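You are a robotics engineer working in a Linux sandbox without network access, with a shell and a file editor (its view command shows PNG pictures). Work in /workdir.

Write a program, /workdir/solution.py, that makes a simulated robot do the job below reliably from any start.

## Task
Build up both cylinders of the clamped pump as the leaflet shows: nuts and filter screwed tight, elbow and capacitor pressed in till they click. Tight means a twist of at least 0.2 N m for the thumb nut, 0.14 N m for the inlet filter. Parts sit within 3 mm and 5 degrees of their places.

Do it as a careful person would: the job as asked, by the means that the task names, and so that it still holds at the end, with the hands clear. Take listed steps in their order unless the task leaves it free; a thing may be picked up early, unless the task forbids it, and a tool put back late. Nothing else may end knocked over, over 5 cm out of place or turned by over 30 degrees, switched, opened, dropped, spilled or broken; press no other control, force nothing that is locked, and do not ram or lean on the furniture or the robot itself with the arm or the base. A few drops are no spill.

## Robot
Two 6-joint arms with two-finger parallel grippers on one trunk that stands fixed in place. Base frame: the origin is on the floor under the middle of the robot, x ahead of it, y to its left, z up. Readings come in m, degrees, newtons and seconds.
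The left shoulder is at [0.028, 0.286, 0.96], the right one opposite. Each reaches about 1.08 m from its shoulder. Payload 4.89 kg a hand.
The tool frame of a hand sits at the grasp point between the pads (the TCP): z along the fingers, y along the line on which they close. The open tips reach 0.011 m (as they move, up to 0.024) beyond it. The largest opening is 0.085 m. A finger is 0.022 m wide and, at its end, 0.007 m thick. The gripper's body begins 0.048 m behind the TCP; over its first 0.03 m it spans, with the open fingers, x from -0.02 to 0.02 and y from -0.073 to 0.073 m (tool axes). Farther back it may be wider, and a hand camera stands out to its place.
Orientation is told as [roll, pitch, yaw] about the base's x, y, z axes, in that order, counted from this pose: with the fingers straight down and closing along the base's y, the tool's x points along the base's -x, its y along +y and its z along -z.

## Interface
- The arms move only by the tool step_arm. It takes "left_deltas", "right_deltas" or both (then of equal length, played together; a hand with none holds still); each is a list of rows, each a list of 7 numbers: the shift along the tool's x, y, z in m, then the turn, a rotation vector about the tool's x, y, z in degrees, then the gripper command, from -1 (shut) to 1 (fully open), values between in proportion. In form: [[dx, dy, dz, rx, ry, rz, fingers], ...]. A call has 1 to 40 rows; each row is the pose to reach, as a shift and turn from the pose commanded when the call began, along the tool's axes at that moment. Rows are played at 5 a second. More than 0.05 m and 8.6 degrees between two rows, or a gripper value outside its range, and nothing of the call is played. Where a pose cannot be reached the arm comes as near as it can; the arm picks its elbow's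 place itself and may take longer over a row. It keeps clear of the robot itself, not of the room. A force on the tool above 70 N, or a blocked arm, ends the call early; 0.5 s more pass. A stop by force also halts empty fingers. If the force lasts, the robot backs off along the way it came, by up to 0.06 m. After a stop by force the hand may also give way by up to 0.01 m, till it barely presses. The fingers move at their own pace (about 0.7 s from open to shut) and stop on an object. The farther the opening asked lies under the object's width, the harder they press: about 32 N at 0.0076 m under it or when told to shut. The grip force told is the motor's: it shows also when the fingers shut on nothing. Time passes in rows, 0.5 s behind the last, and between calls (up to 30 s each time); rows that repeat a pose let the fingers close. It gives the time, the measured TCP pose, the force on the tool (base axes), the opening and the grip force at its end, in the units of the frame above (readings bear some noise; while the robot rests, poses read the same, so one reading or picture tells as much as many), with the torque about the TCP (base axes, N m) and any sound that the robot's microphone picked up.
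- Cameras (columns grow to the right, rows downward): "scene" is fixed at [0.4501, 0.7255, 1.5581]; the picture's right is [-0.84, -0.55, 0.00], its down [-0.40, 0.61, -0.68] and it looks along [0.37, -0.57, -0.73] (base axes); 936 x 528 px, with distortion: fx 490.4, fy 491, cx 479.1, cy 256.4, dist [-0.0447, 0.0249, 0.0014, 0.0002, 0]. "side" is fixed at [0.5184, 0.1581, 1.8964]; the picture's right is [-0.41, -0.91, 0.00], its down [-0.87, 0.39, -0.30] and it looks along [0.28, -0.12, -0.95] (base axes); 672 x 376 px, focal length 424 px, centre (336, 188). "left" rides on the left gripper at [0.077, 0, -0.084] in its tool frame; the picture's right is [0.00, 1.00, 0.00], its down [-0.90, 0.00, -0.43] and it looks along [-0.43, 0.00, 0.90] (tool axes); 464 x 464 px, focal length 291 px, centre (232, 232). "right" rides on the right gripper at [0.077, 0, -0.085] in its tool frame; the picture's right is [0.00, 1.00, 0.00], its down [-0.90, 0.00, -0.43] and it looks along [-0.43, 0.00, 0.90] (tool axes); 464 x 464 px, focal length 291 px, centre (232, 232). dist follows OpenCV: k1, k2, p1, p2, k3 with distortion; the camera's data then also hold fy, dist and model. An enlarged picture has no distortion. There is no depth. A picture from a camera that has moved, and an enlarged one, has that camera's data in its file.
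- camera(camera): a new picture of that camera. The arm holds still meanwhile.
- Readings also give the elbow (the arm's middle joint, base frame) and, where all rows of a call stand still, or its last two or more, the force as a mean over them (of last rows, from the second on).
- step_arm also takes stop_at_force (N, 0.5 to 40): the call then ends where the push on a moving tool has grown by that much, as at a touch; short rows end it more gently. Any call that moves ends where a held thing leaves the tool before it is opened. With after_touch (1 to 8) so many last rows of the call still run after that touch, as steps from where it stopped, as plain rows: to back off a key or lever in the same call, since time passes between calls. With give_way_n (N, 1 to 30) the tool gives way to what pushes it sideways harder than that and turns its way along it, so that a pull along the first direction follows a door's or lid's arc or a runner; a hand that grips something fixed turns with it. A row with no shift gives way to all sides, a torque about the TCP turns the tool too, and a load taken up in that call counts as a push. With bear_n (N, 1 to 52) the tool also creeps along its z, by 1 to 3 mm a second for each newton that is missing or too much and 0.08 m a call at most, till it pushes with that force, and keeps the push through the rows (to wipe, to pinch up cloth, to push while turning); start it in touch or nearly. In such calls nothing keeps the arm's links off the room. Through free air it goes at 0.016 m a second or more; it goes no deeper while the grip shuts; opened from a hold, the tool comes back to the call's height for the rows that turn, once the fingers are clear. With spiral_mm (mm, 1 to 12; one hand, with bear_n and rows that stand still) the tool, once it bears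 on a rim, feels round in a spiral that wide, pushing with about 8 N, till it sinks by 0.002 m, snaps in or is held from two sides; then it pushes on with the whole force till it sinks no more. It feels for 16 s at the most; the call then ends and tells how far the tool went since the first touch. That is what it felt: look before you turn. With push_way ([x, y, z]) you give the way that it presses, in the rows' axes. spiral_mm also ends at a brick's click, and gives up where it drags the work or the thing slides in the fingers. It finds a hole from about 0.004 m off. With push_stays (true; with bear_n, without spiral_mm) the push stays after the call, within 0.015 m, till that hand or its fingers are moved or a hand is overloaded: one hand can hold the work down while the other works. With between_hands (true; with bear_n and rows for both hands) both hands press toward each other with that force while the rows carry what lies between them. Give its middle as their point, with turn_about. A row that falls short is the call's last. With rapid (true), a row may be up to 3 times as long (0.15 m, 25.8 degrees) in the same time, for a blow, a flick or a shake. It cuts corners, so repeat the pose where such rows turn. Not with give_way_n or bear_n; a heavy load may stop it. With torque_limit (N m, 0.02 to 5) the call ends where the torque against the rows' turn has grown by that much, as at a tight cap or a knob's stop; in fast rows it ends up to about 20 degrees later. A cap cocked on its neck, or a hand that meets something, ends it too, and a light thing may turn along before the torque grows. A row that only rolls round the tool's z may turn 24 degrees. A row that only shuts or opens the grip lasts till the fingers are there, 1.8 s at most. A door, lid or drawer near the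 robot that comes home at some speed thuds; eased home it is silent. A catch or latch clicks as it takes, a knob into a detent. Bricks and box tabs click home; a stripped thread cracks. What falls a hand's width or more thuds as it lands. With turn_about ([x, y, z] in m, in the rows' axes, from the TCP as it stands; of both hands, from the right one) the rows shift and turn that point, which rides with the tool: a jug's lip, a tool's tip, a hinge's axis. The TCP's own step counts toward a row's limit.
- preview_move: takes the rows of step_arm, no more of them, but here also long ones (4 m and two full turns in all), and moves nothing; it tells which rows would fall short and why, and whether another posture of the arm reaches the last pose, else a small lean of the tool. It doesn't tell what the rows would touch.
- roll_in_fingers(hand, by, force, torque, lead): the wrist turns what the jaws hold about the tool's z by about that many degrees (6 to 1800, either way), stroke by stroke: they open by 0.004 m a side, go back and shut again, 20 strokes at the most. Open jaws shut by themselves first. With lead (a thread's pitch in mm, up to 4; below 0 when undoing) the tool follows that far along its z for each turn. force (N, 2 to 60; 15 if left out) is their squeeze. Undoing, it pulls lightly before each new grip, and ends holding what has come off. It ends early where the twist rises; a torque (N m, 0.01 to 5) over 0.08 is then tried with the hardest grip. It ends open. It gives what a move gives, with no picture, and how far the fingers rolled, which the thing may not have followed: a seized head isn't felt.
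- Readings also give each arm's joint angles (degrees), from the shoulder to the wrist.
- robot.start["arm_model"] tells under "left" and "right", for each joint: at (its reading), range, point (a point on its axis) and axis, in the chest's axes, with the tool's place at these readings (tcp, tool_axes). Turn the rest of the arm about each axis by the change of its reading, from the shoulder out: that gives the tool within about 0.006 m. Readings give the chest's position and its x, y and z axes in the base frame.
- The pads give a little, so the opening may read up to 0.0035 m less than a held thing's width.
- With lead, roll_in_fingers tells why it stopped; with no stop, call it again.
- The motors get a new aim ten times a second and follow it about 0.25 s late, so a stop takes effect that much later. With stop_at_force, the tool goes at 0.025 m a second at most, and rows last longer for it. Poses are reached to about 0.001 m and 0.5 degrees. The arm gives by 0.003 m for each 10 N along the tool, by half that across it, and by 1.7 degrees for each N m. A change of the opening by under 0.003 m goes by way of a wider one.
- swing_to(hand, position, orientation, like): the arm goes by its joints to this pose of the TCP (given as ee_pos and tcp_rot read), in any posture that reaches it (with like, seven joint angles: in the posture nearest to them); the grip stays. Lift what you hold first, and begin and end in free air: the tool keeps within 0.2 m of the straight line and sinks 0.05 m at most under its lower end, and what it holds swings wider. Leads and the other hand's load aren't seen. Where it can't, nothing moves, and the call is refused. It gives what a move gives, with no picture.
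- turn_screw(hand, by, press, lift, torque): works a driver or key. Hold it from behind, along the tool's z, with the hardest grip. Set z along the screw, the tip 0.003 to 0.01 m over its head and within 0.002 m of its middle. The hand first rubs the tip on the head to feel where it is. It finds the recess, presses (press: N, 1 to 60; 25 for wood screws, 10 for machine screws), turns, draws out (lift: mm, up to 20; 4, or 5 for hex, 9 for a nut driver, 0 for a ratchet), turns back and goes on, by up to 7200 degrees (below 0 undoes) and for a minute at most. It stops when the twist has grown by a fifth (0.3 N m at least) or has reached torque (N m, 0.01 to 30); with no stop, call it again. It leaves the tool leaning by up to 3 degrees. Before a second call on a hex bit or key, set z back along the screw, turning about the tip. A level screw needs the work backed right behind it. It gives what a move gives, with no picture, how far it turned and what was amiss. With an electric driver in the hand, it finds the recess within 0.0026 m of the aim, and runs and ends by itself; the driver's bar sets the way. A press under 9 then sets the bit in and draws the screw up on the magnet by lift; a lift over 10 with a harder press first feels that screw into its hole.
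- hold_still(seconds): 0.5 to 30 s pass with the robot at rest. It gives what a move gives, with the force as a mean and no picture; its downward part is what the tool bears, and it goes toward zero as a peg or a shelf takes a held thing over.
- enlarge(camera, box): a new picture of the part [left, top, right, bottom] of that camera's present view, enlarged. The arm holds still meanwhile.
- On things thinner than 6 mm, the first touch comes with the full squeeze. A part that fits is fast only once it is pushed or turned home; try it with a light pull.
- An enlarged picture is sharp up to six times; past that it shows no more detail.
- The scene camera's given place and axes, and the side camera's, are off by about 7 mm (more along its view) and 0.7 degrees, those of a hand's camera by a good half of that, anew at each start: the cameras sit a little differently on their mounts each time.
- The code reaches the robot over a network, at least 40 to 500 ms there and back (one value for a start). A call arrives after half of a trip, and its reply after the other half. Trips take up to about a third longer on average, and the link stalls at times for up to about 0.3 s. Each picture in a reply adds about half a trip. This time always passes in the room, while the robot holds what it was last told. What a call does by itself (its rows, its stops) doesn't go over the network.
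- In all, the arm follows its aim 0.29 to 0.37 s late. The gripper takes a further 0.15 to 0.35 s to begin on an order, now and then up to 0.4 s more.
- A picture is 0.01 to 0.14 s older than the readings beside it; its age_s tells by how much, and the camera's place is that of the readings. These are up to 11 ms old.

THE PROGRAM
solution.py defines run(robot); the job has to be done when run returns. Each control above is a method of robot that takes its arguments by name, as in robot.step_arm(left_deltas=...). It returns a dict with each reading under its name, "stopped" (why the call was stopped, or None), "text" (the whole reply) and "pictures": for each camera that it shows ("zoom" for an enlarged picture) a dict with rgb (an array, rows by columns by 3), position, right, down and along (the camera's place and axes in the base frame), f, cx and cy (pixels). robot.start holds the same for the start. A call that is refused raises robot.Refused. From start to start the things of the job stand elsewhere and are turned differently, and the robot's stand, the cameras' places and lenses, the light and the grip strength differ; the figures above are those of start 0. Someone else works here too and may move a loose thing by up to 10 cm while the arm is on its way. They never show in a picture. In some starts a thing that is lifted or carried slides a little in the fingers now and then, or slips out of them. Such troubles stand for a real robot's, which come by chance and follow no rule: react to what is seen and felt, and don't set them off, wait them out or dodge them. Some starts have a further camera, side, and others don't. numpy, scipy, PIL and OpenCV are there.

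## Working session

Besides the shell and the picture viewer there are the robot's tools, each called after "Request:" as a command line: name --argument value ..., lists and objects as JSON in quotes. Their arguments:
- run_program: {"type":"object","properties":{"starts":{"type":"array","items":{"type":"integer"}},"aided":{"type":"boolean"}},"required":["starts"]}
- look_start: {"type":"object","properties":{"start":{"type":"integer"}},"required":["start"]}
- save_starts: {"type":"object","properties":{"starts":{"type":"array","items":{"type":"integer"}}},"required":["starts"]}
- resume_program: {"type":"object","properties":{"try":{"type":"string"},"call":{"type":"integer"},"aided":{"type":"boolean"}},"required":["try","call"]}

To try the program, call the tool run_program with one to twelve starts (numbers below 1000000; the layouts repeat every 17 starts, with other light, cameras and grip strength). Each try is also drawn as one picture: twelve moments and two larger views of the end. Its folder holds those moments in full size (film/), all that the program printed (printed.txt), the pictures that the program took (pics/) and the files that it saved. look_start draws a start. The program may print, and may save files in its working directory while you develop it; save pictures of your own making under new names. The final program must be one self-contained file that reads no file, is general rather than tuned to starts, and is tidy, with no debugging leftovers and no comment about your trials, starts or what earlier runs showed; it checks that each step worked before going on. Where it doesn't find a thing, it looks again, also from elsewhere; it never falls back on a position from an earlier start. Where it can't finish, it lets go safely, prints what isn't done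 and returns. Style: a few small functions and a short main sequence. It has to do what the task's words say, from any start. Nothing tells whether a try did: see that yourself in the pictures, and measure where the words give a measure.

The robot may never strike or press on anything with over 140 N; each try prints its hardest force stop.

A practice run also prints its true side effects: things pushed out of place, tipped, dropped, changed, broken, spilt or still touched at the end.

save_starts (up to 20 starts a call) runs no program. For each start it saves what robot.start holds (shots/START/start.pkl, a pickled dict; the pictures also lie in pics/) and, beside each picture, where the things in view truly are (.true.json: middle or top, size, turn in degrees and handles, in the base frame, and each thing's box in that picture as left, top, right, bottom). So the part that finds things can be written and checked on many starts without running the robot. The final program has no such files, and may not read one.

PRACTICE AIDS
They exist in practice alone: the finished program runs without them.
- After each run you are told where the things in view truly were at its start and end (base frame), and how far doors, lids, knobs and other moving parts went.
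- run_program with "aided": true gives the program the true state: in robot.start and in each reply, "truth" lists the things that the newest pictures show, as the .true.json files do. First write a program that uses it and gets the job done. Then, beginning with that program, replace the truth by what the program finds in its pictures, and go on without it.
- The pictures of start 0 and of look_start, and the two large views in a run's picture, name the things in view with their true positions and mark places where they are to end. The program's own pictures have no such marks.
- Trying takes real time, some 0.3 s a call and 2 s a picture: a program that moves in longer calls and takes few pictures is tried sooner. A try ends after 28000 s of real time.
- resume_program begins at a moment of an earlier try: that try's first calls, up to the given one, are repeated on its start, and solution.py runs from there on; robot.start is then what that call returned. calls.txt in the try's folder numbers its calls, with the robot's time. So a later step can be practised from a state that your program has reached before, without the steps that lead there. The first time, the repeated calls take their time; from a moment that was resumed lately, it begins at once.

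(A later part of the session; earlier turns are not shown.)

```bash
cd /workdir && ls && wc -l src/*.py && grep -n "range(8)" src/*.py
```

```text
ba.py
base.py
build.sh
exp
lg.py
m1.py
m2.py
meas.py
nt.sh
old
pics
pm.py
rect.py
runs
sheet.py
shots
solution.py
src
start0
sub.py
t1.py
t10.py
t11.py
t12.py
t13.py
t14.py
t15.py
t16.py
t17.py
t18.py
t19.py
t2.py
t20.py
t21.py
t22.py
t23.py
t24.py
t25.py
t26.py
t27.py
t28.py
t29.py
t3.py
t30.py
t31.py
t32.py
t33.py
t34.py
t35.py
t36.py
t4.py
t5.py
t6.py
t7.py
t8.py
t9.py
tmp
tr.sh
tv.py
vs.py
vw.py
   85 src/a_head.py
  246 src/b_shapes.py
  148 src/c_vision.py
  194 src/d_arm.py
  224 src/e_bench.py
  178 src/f_survey.py
  215 src/g_plan.py
  292 src/h_hands.py
   32 src/x_run.py
   58 src/z_dev.py
 1672 total
src/h_hands.py:289:    if not any(attempt(bench, choose(bench, seat)) for _ in range(8)):
```

```bash
cd /workdir && cat src/a_head.py src/b_shapes.py
```

```text
"""Builds up both cylinders of the clamped pump, in the order of the leaflet.

Poses are 4x4 matrices and lengths are metres, but the drawings of the parts are in mm.
A part's frame has its origin under its middle, z up, and x along the line on which it is gripped.
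The pump's frame lies on the bench under its middle, with x to its back and y to its left.
"""
import re
from contextlib import suppress
from dataclasses import dataclass, replace
from functools import lru_cache
from itertools import chain, product

import cv2
import numpy as np
from scipy import fft, ndimage
from scipy.optimize import least_squares
from scipy.spatial import ConvexHull, cKDTree
from scipy.spatial.distance import cdist
from scipy.spatial.transform import Rotation

MM = 0.001
UP = np.array([0.0, 0.0, 1.0])
DOWN = np.diag([-1.0, 1.0, -1.0, 1.0])       # the tool with its fingers straight down


# ---------------------------------------------------------------- poses

def pose(place=(0, 0, 0), turn=(0, 0, 0)):
    """A pose from a place and a rotation vector in degrees."""
    matrix = np.eye(4)
    matrix[:3, :3] = Rotation.from_rotvec(turn, degrees=True).as_matrix()
    matrix[:3, 3] = place
    return matrix


def spun(yaw):
    return pose(turn=(0, 0, yaw))


def raised(frame, height):
    return pose(UP * height) @ frame


def turned(frame, yaw):
    """The pose, turned about the vertical through its origin."""
    return pose(frame[:3, 3]) @ spun(yaw) @ pose(-frame[:3, 3]) @ frame


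def between(a, b):
    """The shift and the rotation vector (degrees) that lead from pose a to b, in a's axes."""
    step = np.linalg.solve(a, b)
    return np.r_[step[:3, 3], Rotation.from_matrix(step[:3, :3]).as_rotvec(degrees=True)]


def carry(frame, points):
    return np.asarray(points) @ frame[:3, :3].T + frame[:3, 3]


def unit(vectors):
    return vectors / (np.linalg.norm(vectors, axis=-1, keepdims=True) + 1e-12)


def yaw_of(frame):
    return np.degrees(np.arctan2(frame[1, 0], frame[0, 0]))


def tilt_of(frame):
    return np.degrees(np.arccos(np.clip(frame[2, 2], -1, 1)))


def wrapped(angle):
    return (angle + 180) % 360 - 180


def close_to(a, b, shift, turn):
    """Whether two poses differ by less than this many mm and degrees."""
    change = between(a, b)
    return np.linalg.norm(change[:3]) < shift * MM and np.linalg.norm(change[3:]) < turn


def apart(a, b):
    """The level distance of two poses."""
    return np.linalg.norm(a[:2, 3] - b[:2, 3])


# ---------------------------------------------------------------- what the things look like

# A tint weighs red, green and blue so that the inside of an edge comes out higher than the outside.
LIGHT, DARK = (0.33, 0.34, 0.33), (-0.33, -0.34, -0.33)
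RED, BLUE, BRASS, COPPER = (1, -1, 0), (-1, 0, 1), (0.7, 0.3, -1), (1, -1.3, 0)
NOT_GREEN = (0.75, -1.5, 0.75)
ANY = None      # any change of colour counts


@dataclass
class Edge:
    """A visible edge: points with outward normals. With a wall under it, it shows the wall's foot
    on the near side; the wall of a hole (below 0) shows its foot on the far side."""
    points: np.ndarray
    normals: np.ndarray
    tint: tuple
    wall: float = 0.0

    def seen_from(self, eye):
        """Its points as they show from there, and the directions across them and the line of sight."""
        sight = self.points - eye
        wall_shows = self.wall * np.sum(sight * self.normals, axis=1) < 0
        across = unit(np.cross(np.cross(UP, self.normals), sight))
        across *= np.sign(np.sum(across * self.normals, axis=1, keepdims=True))
        return self.points - np.outer(wall_shows, abs(self.wall) * UP), across


@dataclass(eq=False)
class Silhouette:
    """The silhouette of a body made of convex pieces, each given by its corners."""
    pieces: list
    tint: tuple

    def seen_from(self, eye):
        return self.contour(*np.round(eye / 0.004) * 0.004)

    @lru_cache(maxsize=500)
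    def contour(self, *eye):
        ahead = unit(self.pieces[0].mean(axis=0) - eye)
        right = unit(np.cross(ahead, (0.36, 0.48, 0.8)))
        axes = np.c_[right, np.cross(ahead, right)]

        def flat(points):
            return (points - eye) @ axes / ((points - eye) @ ahead)[:, None]

        hulls, found = [ConvexHull(flat(piece)) for piece in self.pieces], []
        count = (40 + 16 * len(hulls)) / sum(hull.area for hull in hulls)
        for piece, hull in zip(self.pieces, hulls):
            order = np.r_[hull.vertices, hull.vertices[0]]
            run = np.r_[0, np.cumsum(np.linalg.norm(np.diff(hull.points[order], axis=0), axis=1))]
            marks = np.arange(0.5 / count, run[-1], 1 / count)
            points = np.stack([np.interp(marks, run, axis) for axis in piece[order].T], axis=1)
            across = unit(np.cross(np.diff(piece[order], axis=0)[np.searchsorted(run, marks) - 1], points - eye))
            outside = np.ones(len(points), bool)
            for other in hulls:
                if other is not hull:
                    outside &= (flat(points + MM * across) @ other.equations[:, :2].T + other.equations[:, 2]).max(axis=1) > 0
            found.append((points[outside], across[outside]))
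        return tuple(map(np.vstack, zip(*found)))


def ring(radius, z, tint, at=((0, 0),), **more):
    angles = np.linspace(0, 2 * np.pi, int(np.clip(4 * radius, 16, 64)), endpoint=False)
    normals = np.c_[np.cos(angles), np.sin(angles), 0 * angles]
    points = np.vstack([normals * radius + (x, y, z) for x, y in at])
    return Edge(points * MM, np.tile(normals, (len(at), 1)), tint, **more)


def oblong(width, length, corner, z, tint, **more):
    """The outline of a rectangle with round corners."""
    core = np.array([width / 2 - corner, length / 2 - corner, 0])
    points, normals = [], []
    for quarter in range(4):
        arc = np.radians(90 * quarter + np.array([0, 22.5, 45, 67.5, 90]))
        arc = np.c_[np.cos(arc), np.sin(arc), 0 * arc]
        start = core * np.sign(arc[2])
        end = core * np.sign(np.cross(UP, arc[2]))
        count = int(np.ceil(64 * np.linalg.norm(end - start) / (2 * width + 2 * length)))
        side = [start + (end - start) * (k + 0.5) / count + corner * arc[4] for k in range(count)]
        bend = arc[1:4] if corner > 2 else arc[:0]
        points += list(start + corner * bend) + side
        normals += list(bend) + [arc[4]] * count
    return Edge((np.array(points) + z * UP) * MM, np.array(normals), tint, **more)


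def drum(radius, low, high, at=(0, 0)):
    return np.vstack([ring(radius, z, ANY, at=(at,)).points for z in (low, high)])


def tube(radius, start, end, z):
    """A drum that lies along y."""
    return drum(radius, start, end, at=(0, z))[:, (0, 2, 1)]


def slab(width, length, corner, low, high):
    return np.vstack([oblong(width, length, corner, z, ANY).points for z in (low, high)])


def stud_holes(z):
    return ring(3.35, z, DARK, at=((0, 34), (0, -34)))


def pipe_pieces():
    hoops = [carry(pose(np.array([0, 39.2, 21.8]) * MM, (-bend, 0, 0)), tube(5.65, 0, 0, 12.3)) for bend in np.linspace(0, 90, 5)]
    leg = [drum(*sizes, at=(0, 51.5)) for sizes in ((5.65, 13, 21.8), (7.1, 10, 13), (4.5, 0.4, 10))]
    end = [np.vstack(pair) for pair in zip(hoops, hoops[1:])] + leg
    return [tube(5.65, -39.2, 39.2, 34.1)] + end + [piece * (1, -1, 1) for piece in end]


@dataclass
class Grip:
    """Where fingers close on a part: its width there, and how high over its foot the tips stay (mm).
    `turn` takes the line of closing from the part's x to another way."""
    width: float
    tips: float
    y: float = 0.0
    turn: tuple = (0, 0, 0)
    cost: float = 0.0


@dataclass
class Kind:
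    count: int
    size: tuple             # mm
    turns: int              # the turn after which it looks the same, 0 if it is round
    body: list              # its convex pieces
    grips: list
    top: list               # the edges that show from above,
    side: list = ()         # those that show from elsewhere,
    above: list = ()        # and besides them from a little above
    below: list = ()        # or from below
    lies: list = ()         # the turns from upright in which it may come to rest
    perch: float = 0.0      # how high over the bench it waits, in mm
    bar: float = 0.0        # how high the round bar lies about which it can roll in the fingers, in mm

    @property
    def thin(self):
        return self.size[2] < 3


UPRIGHT, OVER = (0, 0, 0), (180, 0, 0)
SIDE, OTHER_SIDE, EDGE, OTHER_EDGE = (90, 0, 0), (-90, 0, 0), (0, 90, 0), (0, -90, 0)
CAN = np.vstack([drum(15, 1, 53.5), drum(13.5, 0, 55)])
SLEEVE = [drum(25, 0, 34)]
PLATE = [slab(56, 86, 14, 0, 10), slab(5, 10, 1, 10, 19)]
REED = [slab(14, 40, 6.9, 0, 1)]
KEEPER = [slab(14, 32, 4.5, 0, 6)]
HEAD = [slab(56, 86, 14, 0, 22), drum(9.5, 22, 26, at=(-14, 0))]
NUT = [drum(12.4, 3.3, 11.7), drum(7, 0, 3)]
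ELBOW = [np.vstack([slab(15.7, 15.7, 2.1, 10.3, 29.5), slab(12, 12, 2.1, 9.3, 30.7)]), drum(4.5, 0, 10), tube(6.8, 20.8, 22.7, 23)]
FILTER = [np.vstack([drum(16, 21, 44), drum(15, 20, 47)]), drum(7.6, 8, 20), drum(4.5, 0, 8)]
PIPE = pipe_pieces()
COLLAR = Silhouette(ELBOW[2:], BLUE)
REED_SLOT = oblong(6, 11, 0.5, 1, ANY, wall=-MM)
PISTON_EDGES = [ring(3.8, 0, DARK), ring(21, -1, BRASS, wall=4 * MM), ring(18.6, -0.5, BLUE)]


def head_kind(boss):
    return Kind(1, (56, 86, 26), 360, HEAD, [Grip(56, 5)],
                top=[oblong(56, 86, 14, 22, NOT_GREEN, wall=22 * MM), ring(9.5, 26, boss, at=((-14, 0),), wall=4 * MM),
                     ring(5.4, 22, DARK, at=((14, 0),)), stud_holes(22)],
                side=[Silhouette(HEAD, ANY)], above=[Silhouette(HEAD[1:], boss)],
                below=[oblong(38, 48, 4, 0, DARK), stud_holes(0)], lies=[OVER, SIDE, OTHER_SIDE])


KINDS = {
    "capacitor": Kind(
        1, (30, 30, 62), 0, [CAN], [Grip(30, 26), Grip(30, 38, cost=0.7)],
        top=[ring(13, 54.6, DARK), ring(15, 53.5, LIGHT)],
        side=[Silhouette([CAN], ANY), Silhouette([drum(15, 31, 47)], BLUE)], lies=[SIDE]),
    "sleeve": Kind(
        2, (50, 50, 34), 0, SLEEVE, [Grip(50, 8), Grip(50, 19, cost=0.7)],
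        top=[ring(24.8, 33.7, (1.1, -1.2, 1.1)), ring(22, 33, DARK)], side=[Silhouette(SLEEVE, ANY)], lies=[SIDE]),
    "plate": Kind(
        2, (56, 86, 10), 180, PLATE, [Grip(56, 2.5)],
        top=[oblong(55.6, 85.6, 14, 10, LIGHT), stud_holes(10),
             ring(3.6, 10.4, DARK, at=((12.5, 0), (-12.5, 0), (0, 13.5), (0, -13.5)))],
        side=[Silhouette(PLATE, ANY)], below=[stud_holes(0)], lies=[OVER, SIDE]),
    "reed": Kind(
        2, (14, 40, 1), 180, REED, [Grip(14, -3.5)],
        top=[oblong(14, 40, 6.9, 1, BLUE, wall=MM), REED_SLOT], side=[Silhouette(REED, BLUE), REED_SLOT], perch=21),
    "keeper": Kind(
        2, (14, 32, 7), 180, KEEPER, [Grip(14, 1), Grip(32, 1, turn=(0, 0, 90), cost=3)],
        top=[oblong(13.6, 31, 4.5, 5.5, BRASS), oblong(6.2, 11.2, 0.5, 6.5, BLUE)],
        side=[Silhouette(KEEPER, BRASS)], lies=[EDGE], perch=21),
    "gasket": Kind(
        2, (56, 86, 2), 180, [slab(56, 86, 14, 0, 2)], [Grip(56, -4.5)],
        top=[oblong(56, 86, 14, 2, RED, wall=2 * MM), oblong(38, 48, 5, 2, (-1, 1, 0), wall=-2 * MM)], perch=21),
    "inlet head": head_kind(BLUE),
    "outlet head": head_kind(RED),
    "nut": Kind(
        4, (25, 25, 12), 0, NUT, [Grip(25, 3.5)],
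        top=[ring(12.2, 11.8, BRASS), ring(3.3, 12, DARK)],
        side=[Silhouette(NUT, BRASS)], below=[ring(3.3, 0, DARK)], lies=[OVER, SIDE]),
    "elbow": Kind(
        1, (16, 46, 31), 360, ELBOW,
        [Grip(16, 13), Grip(16, 19, cost=0.5), Grip(28, 12.5, y=6, turn=(0, 0, 90), cost=1)],
        top=[oblong(15.7, 15.7, 1, 29, BRASS), COLLAR],
        side=[Silhouette(ELBOW[:2], BRASS), COLLAR], lies=[EDGE, OTHER_EDGE, SIDE, OVER]),
    "filter": Kind(
        1, (32, 32, 47), 0, FILTER, [Grip(32, 23)],
        top=[ring(11, 47.3, BRASS), ring(16, 44, DARK, wall=24 * MM)],
        side=[Silhouette(FILTER[:1], ANY), Silhouette(FILTER[1:], BRASS)], lies=[SIDE, OVER]),
    "pipe": Kind(
        1, (12, 118, 40), 180, PIPE,
        [Grip(11.5, 28.1, turn=(0, roll, 0), cost=min(abs(roll) / 10, 2)) for roll in range(-90, 91, 10)],
        top=[Silhouette(PIPE, COPPER)], lies=[(0, 94, 0)], bar=34.1),
}


@dataclass
class Seat:
    """Where a part belongs on the pump (mm and degrees), how high over that it first meets
    something on its way down, and how it is made fast."""
    name: str
    x: float
    y: float
    z: float
    yaw: float
    entry: float
    click: bool = False
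    twist: float = 0.0
    pitch: float = 0.0

    @property
    def frame(self):
        return pose(np.array([self.x, self.y, self.z]) * MM) @ spun(self.yaw)


LEFT, RIGHT = 65.5, -65.5
LEAFLET = [
    Seat("capacitor", -68, 0, 55, 0, 18, click=True),
    *(Seat("sleeve", 0, y, 122, 0, 29) for y in (LEFT, RIGHT)),
    *(Seat("plate", 0, y, 156, 90, 41) for y in (LEFT, RIGHT)),
    *(Seat("reed", 0, y, 166, 90, 9) for y in (LEFT, RIGHT)),
    *(Seat("keeper", 0, y, 167, 90, 8) for y in (LEFT, RIGHT)),
    *(Seat("gasket", 0, y, 166, 90, 31) for y in (LEFT, RIGHT)),
    Seat("inlet head", 0, LEFT, 168, -90, 29),
    Seat("outlet head", 0, RIGHT, 168, 90, 29),
    *(Seat("nut", x, y, 190, 0, 7, twist=0.2, pitch=1) for y in (LEFT, RIGHT) for x in (34, -34)),
    Seat("elbow", 0, RIGHT - 14, 185, 180, 9, click=True),
    Seat("filter", 0, LEFT + 14, 185, 0, 9, twist=0.14, pitch=1.5),
    Seat("pipe", 0, 0, 180, 0, 10),
]
```

```bash
cd /workdir && cat src/c_vision.py src/d_arm.py
```

```text
# ---------------------------------------------------------------- seeing

class View:
    """A picture with its camera's pose (axes: right, down, along)."""

    def __init__(self, picture, camera):
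        self.camera, self.focal = camera, picture["f"]
        self.middle = np.array([picture["cx"], picture["cy"]]) - 0.5
        self.rgb = picture["rgb"]
        self.smooth = cv2.GaussianBlur(self.rgb.astype(np.float32), (0, 0), 0.6)

    def pixels(self, points):
        local = carry(np.linalg.inv(self.camera), points)
        return self.middle + self.focal * local[..., :2] / np.maximum(local[..., 2:], 1e-6)

    def shows(self, points):
        pixels = self.pixels(points)
        return np.all((pixels > 2) & (pixels < np.array(self.rgb.shape[1::-1]) - 3), axis=-1)

    def grain(self, point):
        """The size of a pixel at this point."""
        return (point - self.camera[:3, 3]) @ self.camera[:3, 2] / self.focal

    def colours(self, points, blur=0.0):
        image = cv2.GaussianBlur(self.smooth, (0, 0), blur) if blur else self.smooth
        return cv2.remap(image, self.pixels(points).astype(np.float32), None, cv2.INTER_LINEAR,
                         borderMode=cv2.BORDER_REPLICATE)

    def cast(self, points, z):
        """Where the rays through these points meet the height z."""
        eye = self.camera[:3, 3]
        return eye + (points - eye) * (z - eye[2]) / (points[..., 2:] - eye[2])


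def camera_of(picture):
    frame = pose(picture["position"])
    frame[:3, :3] = Rotation.from_matrix(np.c_[picture["right"], picture["down"], picture["along"]]).as_matrix()
    return frame


def outline(view, edge, frame):
    points, across = edge.seen_from(np.linalg.solve(frame, view.camera)[:3, 3])
    return carry(frame, points), across @ frame[:3, :3].T


def edges_of(name, frame, view):
    """The edges that a part shows in a view."""
    kind, facing = KINDS[name], unit(np.linalg.solve(frame, view.camera)[:3, 3])[2]
    if facing > 0.45 or not kind.side:
        return kind.top
    return [*kind.side, *(kind.above if facing > 0.05 else kind.below if facing < -0.5 else ())]


def find_edge(view, edge, frame, reach):
    """Looks across an edge for the step in its tint. Gives the points, the directions,
    how far out the step lies, and how clear it is (0 to 1)."""
    points, across = outline(view, edge, frame)
    step = max(view.grain(frame[:3, 3]) / 2, reach / 20)
    count = int(np.ceil(reach / step)) + 3
    offsets = np.arange(-count, count + 1) * step
    colours = view.colours(points[:, None] + across[:, None] * offsets[:, None])
    colours /= colours.mean(axis=(1, 2), keepdims=True) + 20
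    change = colours[:, :-4] + colours[:, 1:-3] - colours[:, 3:-1] - colours[:, 4:]
    slope = np.sqrt(np.mean(change ** 2, axis=2)) if edge.tint is ANY else change @ np.array(edge.tint)
    offsets = offsets[2:-2]
    peak = (slope[:, 1:-1] >= slope[:, :-2]) & (slope[:, 1:-1] > slope[:, 2:])
    best = 1 + np.argmax(peak * slope[:, 1:-1] / (1 + (offsets[1:-1] / reach) ** 2), axis=1)
    rows = np.arange(len(points))
    before, at, after = (slope[rows, best + k] for k in (-1, 0, 1))
    shift = offsets[best] + step * np.clip((after - before) / (2 * (2 * at - before - after) + 1e-9), -0.5, 0.5)
    clear = np.clip((at - 0.04) / 0.1, 0, 1) * peak[rows, best - 1] * view.shows(points)
    return points, across, shift, clear


def shares(sights, frame, within):
    """For pairs of a view and an edge, the share of the edge that is seen where it belongs."""
    found = [find_edge(view, edge, frame, 2 * within) for view, edge in sights]
    return np.array([np.mean(clear * (abs(shift) < within)) for _, _, shift, clear in found])


def fit(sights, start, play, reach, axes=np.eye(4), fine=0.4 * MM):
    """Fits a thing's pose to pairs of a view and an edge. `play` tells how far it may lie from the start,
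    as three lengths and three angles in these axes. Gives the pose and the share of each edge that is seen."""
    frame, fine = start, max(fine, 1.2 * sights[0][0].grain(start[:3, 3]))
    turn = np.kron(np.eye(2), axes[:3, :3].T @ start[:3, :3]) / np.array(play)[:, None]
    stiffness = turn.T @ turn
    for span in np.r_[np.geomspace(max(reach, fine), fine, 6), fine]:
        found = [find_edge(view, edge, frame, span) for view, edge in sights]
        points, across, shift, clear = map(np.concatenate, zip(*found))
        local, normal = carry(np.linalg.inv(frame), points), across @ frame[:3, :3]
        slopes = np.c_[normal, np.radians(np.cross(local, normal))]
        change, pull = np.zeros(6), stiffness @ between(start, frame)
        for _ in range(4):
            weights = clear / (1 + ((shift - slopes @ change) / (0.3 * span)) ** 2) / span ** 2
            change = np.linalg.solve(slopes.T @ (slopes * weights[:, None]) + stiffness, slopes.T @ (weights * shift) - pull)
        frame = frame @ pose(change[:3], change[3:])
    return frame, shares(sights, frame, fine)


def grade(seen):
    return (seen.mean() + seen.min()) / 2


def slope_field(image, shade, tint):
    """The directions in which a tint falls off, as complex numbers; with any change of colour, their squares."""
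    rows, columns = np.gradient(image if tint is ANY else image @ np.float32(tint)[:, None], axis=(0, 1))
    power = 2 if tint is ANY else 1
    field = np.mean((-columns - 1j * rows) ** power, axis=2)
    strength = abs(field) ** (1 / power) / shade
    return field / (abs(field) + 1e-9) * strength / (strength + 0.05), power


def search(view, edges, frame, half, turns, most):
    """Slides a thing's edges over a level square round this pose of it, and turns them about the vertical.
    Gives the likeliest places as (score, pose), and the size of the steps."""
    shape = [outline(view, edge, frame)[0] for edge in edges]
    centre, top = frame[:3, 3], np.median(shape[0][:, 2])
    size = np.linalg.norm(np.vstack(shape)[:, :2] - centre[:2], axis=1).max()
    cell = max(size / 14, half / 125, 1 * MM)
    count = fft.next_fast_len(int(2 * half / cell))
    ticks = (np.arange(count) - count // 2) * cell
    grid = np.stack(np.meshgrid(centre[0] + ticks, centre[1] + ticks, top), axis=-1)[:, :, 0]
    image = view.colours(grid, blur=0.55 * cell / view.grain(centre))
    shade = (cv2.blur(image.mean(axis=2), (5, 5)) + 20) / np.maximum(view.shows(grid), 1e-3)
    fields, powers = zip(*(slope_field(image, shade, edge.tint) for edge in edges))
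    spectra = fft.fft2(np.complex64(fields))
    poses = [turned(frame, yaw) for yaw in (np.arange(0, turns, np.degrees(1.6 * cell / size)) if turns else [0])]
    scores = []
    for trial in poses:
        kernels = np.zeros_like(spectra)
        for kernel, edge, power in zip(kernels, edges, powers):
            points, across = outline(view, edge, trial)
            points, beyond = view.cast(points, top), view.cast(points + MM * across, top)
            cells = np.round((centre - points)[:, :2] / cell).astype(int) % count
            np.add.at(kernel, (cells[:, 1], cells[:, 0]), (unit(beyond - points) @ (1, -1j, 0)) ** power / len(points))
        scores.append(fft.ifft2((fft.fft2(kernels) * spectra).mean(axis=0)).real)
    best, turn = np.max(scores, axis=0), np.argmax(scores, axis=0)
    rows, columns = np.nonzero((best == ndimage.maximum_filter(best, 9)) & (best > 0.15))
    order = np.argsort(-best[rows, columns])[:most]
    return [(best[r, c], pose((ticks[c], ticks[r], 0)) @ poses[turn[r, c]]) for r, c in zip(rows[order], columns[order])], cell


def sightings(view, edges, frame, half, turns, most, rise=0.1 * MM):
    """The things with these edges that rest as in this pose and near it, as (grade, pose), the best first."""
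    starts, cell = search(view, edges[:2], frame, half, turns, most)
    play = (0.01, 0.01, rise, 0.01, 0.01, 10)
    fits = [fit([(view, edge) for edge in edges], start, play, 2 * cell) for _, start in starts]
    return sorted(((grade(seen), frame) for frame, seen in fits), key=lambda found: -found[0])
# ---------------------------------------------------------------- the arms

class Trouble(Exception):
    """A step did not work out."""


WRIST, WRIST_LINK, ARM_OFFSET, STRETCH, FOLDED = 0.242, 0.1, 0.134, 0.806, 0.23
WIDEST = 0.085
SIGHT = np.array([0.0, -np.sin(np.radians(15)), np.cos(np.radians(15))])    # clear of the fingers in the picture


def tip_reach(opening):
    """How far the finger tips reach beyond the TCP."""
    return 0.024 - 0.058 + np.sqrt(0.058 ** 2 - (opening / 2 - 0.0055) ** 2)


@lru_cache
def hand_balls(opening):
    """The fingers, and the rest of the hand, as balls in the tool's frame."""
    tip, side = tip_reach(opening) / MM, opening / 2 / MM
    fingers = [(x, way * (side + 3.5), tip - back, 4) for way in (-1, 1) for x in (-7.5, 0, 7.5) for back in range(4, 37, 8)]
    links = np.linspace((0, side + 12, tip - 47, 15), (0, side / 4 + 37, -68, 21), 3)
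    body = [(0, 0, -68, 22), (0, 0, -135, 39), (0, 0, -165, 42), (0, 0, -195, 42), (80, 0, -94, 21), (50, 0, -108, 12)]
    body += [(26 * np.cos(angle), 26 * np.sin(angle), -108, 13) for angle in np.radians(range(0, 360, 30))]
    body += [(-49, y, z, 7) for y in (-12, 0, 12) for z in (-84, -97, -110)]
    return np.array(fingers) * MM, np.vstack([links, links * (1, -1, 1, 1), body]) * MM


def lean_and_spin(tool):
    """Splits a tool's orientation into its lean from straight down and its turn about the vertical."""
    axis = np.cross(-UP, tool[:3, 2])
    lean = unit(axis) * np.degrees(np.arctan2(np.linalg.norm(axis), -tool[2, 2]))
    return lean, yaw_of(pose(turn=-lean) @ tool @ DOWN)


class Arm:
    def __init__(self, robot, name):
        self.robot, self.name = robot, name
        self.side = 1 if name == "left" else -1
        self.base = np.add(robot.start["chest position"], robot.start["arm_model"][name]["point"][0])
        self.sounds = []
        self.read(robot.start)
        self.aim = self.now
        self.opening = WIDEST
        picture = robot.start["pictures"][name]
        self.mount = np.linalg.solve(self.now, camera_of(picture))
        self.focal, self.size = picture["f"], picture["rgb"].shape[0]

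    def read(self, reply):
        self.reply = reply
        self.sounds += re.findall(r"\w+", " ".join(re.findall(r"heard: (.*)", reply["text"])))
        self.now = pose(reply[self.name + "_ee_pos"])
        self.now[:3, :3] = Rotation.from_euler("xyz", reply[self.name + "_tcp_rot"], degrees=True).as_matrix()
        self.now = self.now @ DOWN
        self.gap = reply[self.name + "_finger_gap"]
        self.force = np.array(reply.get(self.name + "_mean force", reply[self.name + "_wrist_force"]))

    def joints(self, tool):
        """For a tool pose: the arm's pan, its sideways axis, and the two middles of its wrist."""
        wrist = tool[:3, 3] - WRIST * tool[:3, 2]
        x, y, _ = wrist - self.base
        pan = np.arctan2(y, x) + self.side * np.arcsin(min(1.0, ARM_OFFSET / np.hypot(x, y)))
        sideways = np.array([-np.sin(pan), np.cos(pan), 0.0])
        return np.degrees(pan), sideways, wrist, wrist - WRIST_LINK * unit(np.cross(tool[:3, 2], sideways))

    def overreach(self, tool):
        _, sideways, _, inner = self.joints(tool)
        return np.linalg.norm(inner + self.side * ARM_OFFSET * sideways - self.base) - STRETCH

    def roll(self, tool):
        """The angle of the last joint."""
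        _, _, wrist, inner = self.joints(tool)
        link = unit(wrist - inner)
        return np.degrees(np.arctan2(-tool[:3, 1] @ link, tool[:3, 1] @ np.cross(link, tool[:3, 2])))

    def reaches(self, tool):
        return self.overreach(tool) < 0 and abs(self.roll(tool)) < 172 and np.hypot(*(self.joints(tool)[3] - self.base)[:2]) > FOLDED

    def drawn_in(self, tool):
        """The pose, drawn toward the shoulder as far as it has to be."""
        while self.overreach(tool) > 0:
            tool = pose(unit((self.base - tool[:3, 3]) * (1, 1, 0)) * 0.005) @ tool
        return tool

    def balls(self, tool, opening):
        """The fingers, and the rest of the arm, as balls: rows of a middle and a radius."""
        _, sideways, wrist, inner = self.joints(tool)
        joint = inner + self.side * ARM_OFFSET * sideways
        forearm = [joint + unit(self.base - joint) * way for way in np.arange(0.04, 0.25, 0.04)]
        links = np.vstack([np.linspace(wrist, 1.2 * inner - 0.2 * wrist, 5), np.linspace(inner, 1.15 * joint - 0.15 * inner, 6), forearm])
        fingers, body = (np.c_[carry(tool, balls[:, :3]), balls[:, 3]] for balls in hand_balls(opening))
        return fingers, np.vstack([body, np.c_[links, np.full(len(links), 0.044)]])

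    def path(self, start, goal, stride):
        """Poses on the straight way, turning the way that the last joint allows."""
        ends = []
        for tool in (start, goal):
            lean, spin = lean_and_spin(tool)
            about = self.joints(tool)[0] + self.roll(tool)
            ends.append(np.r_[tool[:3, 3], lean, about + wrapped(spin - about)])
        change = ends[1] - ends[0]
        turn = np.linalg.norm(change[3:6]) + abs(change[6])
        count = int(max(np.linalg.norm(change[:3]) / stride, turn / 8)) + 1
        return [pose(at[:3], at[3:6]) @ spun(at[6]) @ DOWN for at in np.linspace(*ends, count + 1)[1:]]

    def play(self, poses, **options):
        """Plays poses as rows. Gives why the robot stopped, or None."""
        for first in range(0, len(poses), 21):
            batch, start = poses[first:first + 21], self.aim
            fingers = 2 * self.opening / WIDEST - 1
            rows = [[*between(start, tool).tolist(), fingers] for tool in batch]
            self.read(self.robot.step_arm(**{self.name + "_deltas": rows}, **options))
            self.aim = self.commanded(start, batch[-1], options)
            if self.reply["stopped"]:
                return self.reply["stopped"]
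        return None

    def commanded(self, start, goal, options):
        """The commanded pose after a call: the rows of the next one count from there."""
        way, miss = (goal - start)[:3, 3], between(goal, self.now)
        if self.reply["stopped"] and "stop_at_force" in options:
            return pose(unit(way) * ((self.now - goal)[:3, 3] @ unit(way))) @ goal
        if self.reply["stopped"] or "bear_n" in options or np.linalg.norm(miss[:3]) > 0.005:
            return self.now
        return goal @ pose(0.25 * miss[:3], 0.5 * miss[3:]) if np.linalg.norm(way) > 0.05 else goal

    def move(self, *goals, stride=0.045, **options):
        poses = []
        for start, goal in zip((self.aim,) + goals, goals):
            poses += self.path(start, goal, stride)
        return self.play(poses, **options)

    def go(self, *goals, stride=0.045):
        """A move through free air."""
        for way in (goals, goals[-1:]):
            stopped = self.move(*way, stride=stride)
            if stopped:
                break
            if np.linalg.norm(between(goals[-1], self.now)[:3]) < 0.005:
                return
            note("not arrived", between(goals[-1], self.now))
        raise Trouble(f"the {self.name} arm did not arrive ({stopped})")

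    def settle(self, goal, within):
        """A short move through free air, made again till the tool stands truly over the goal."""
        for _ in range(5):
            if self.move(goal, stride=0.01):
                raise Trouble(f"the {self.name} arm was stopped ({self.reply['stopped']})")
            miss = (self.now - goal)[:3, 3]
            self.aim = pose(miss) @ goal
            if np.linalg.norm(miss * (1, 1, 0.5)) < within:
                break

    def grip(self, opening):
        self.opening = min(opening, WIDEST)
        return self.play([self.aim])

    def holds_something(self):
        self.play([self.aim] * 4)
        return self.gap > self.opening + 0.002

    def bear_down(self, force, rows, **options):
        return self.play([self.aim] * rows, bear_n=force, push_way=(-self.aim[2, :3]).tolist(), **options)

    def twist(self, **given):
        """Turns what the fingers hold, stroke by stroke. Gives how many turns they made, and the twist that stopped them."""
        self.read(self.robot.roll_in_fingers(hand=self.name, **given))
        self.aim, self.opening, why = self.now, self.gap, self.reply["stopped"] or ""
        turns = abs(float(re.search(r"fingers rolled: (-?[\d.]+)", self.reply["text"])[1])) / 360
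        slipped = re.search(r"at about ([\d.]+) N m", why)
        return turns, float(slipped[1]) if slipped else given["torque"] * ("torque asked" in why)

    def look(self, point, half):
        """An enlarged view of the place within `half` of a point."""
        camera = self.now @ self.mount
        x, y, depth = carry(np.linalg.inv(camera), point)
        reach = float(np.clip(self.focal * half / depth, self.size / 12, self.size / 2 - 1))
        middle = np.clip(self.size / 2 + self.focal * np.array([x, y]) / depth, reach, self.size - reach)
        box = np.r_[middle - reach, middle + reach].tolist()
        return View(self.robot.enlarge(camera=self.name, box=box)["pictures"]["zoom"], camera)

    def sight(self, point, slant, bearing=0):
        """A line of sight to a point. At a bearing of 0 it slants away from the shoulder."""
        outward = carry(spun(bearing), unit((point - self.base) * (1, 1, 0)))
        return outward * np.sin(np.radians(slant)) - UP * np.cos(np.radians(slant))

    def facing(self, point, sight, distance, spin):
        """The tool pose from which the camera sees a point along this line."""
        x, y, _ = point - self.base
        tool = spun(np.degrees(np.arctan2(y, x)) + spin) @ DOWN
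        tool[:3, :3] = Rotation.align_vectors(sight, (tool @ self.mount)[:3, :3] @ SIGHT)[0].as_matrix() @ tool[:3, :3]
        return pose(point - distance * sight - (tool @ self.mount)[:3, 3]) @ tool
```

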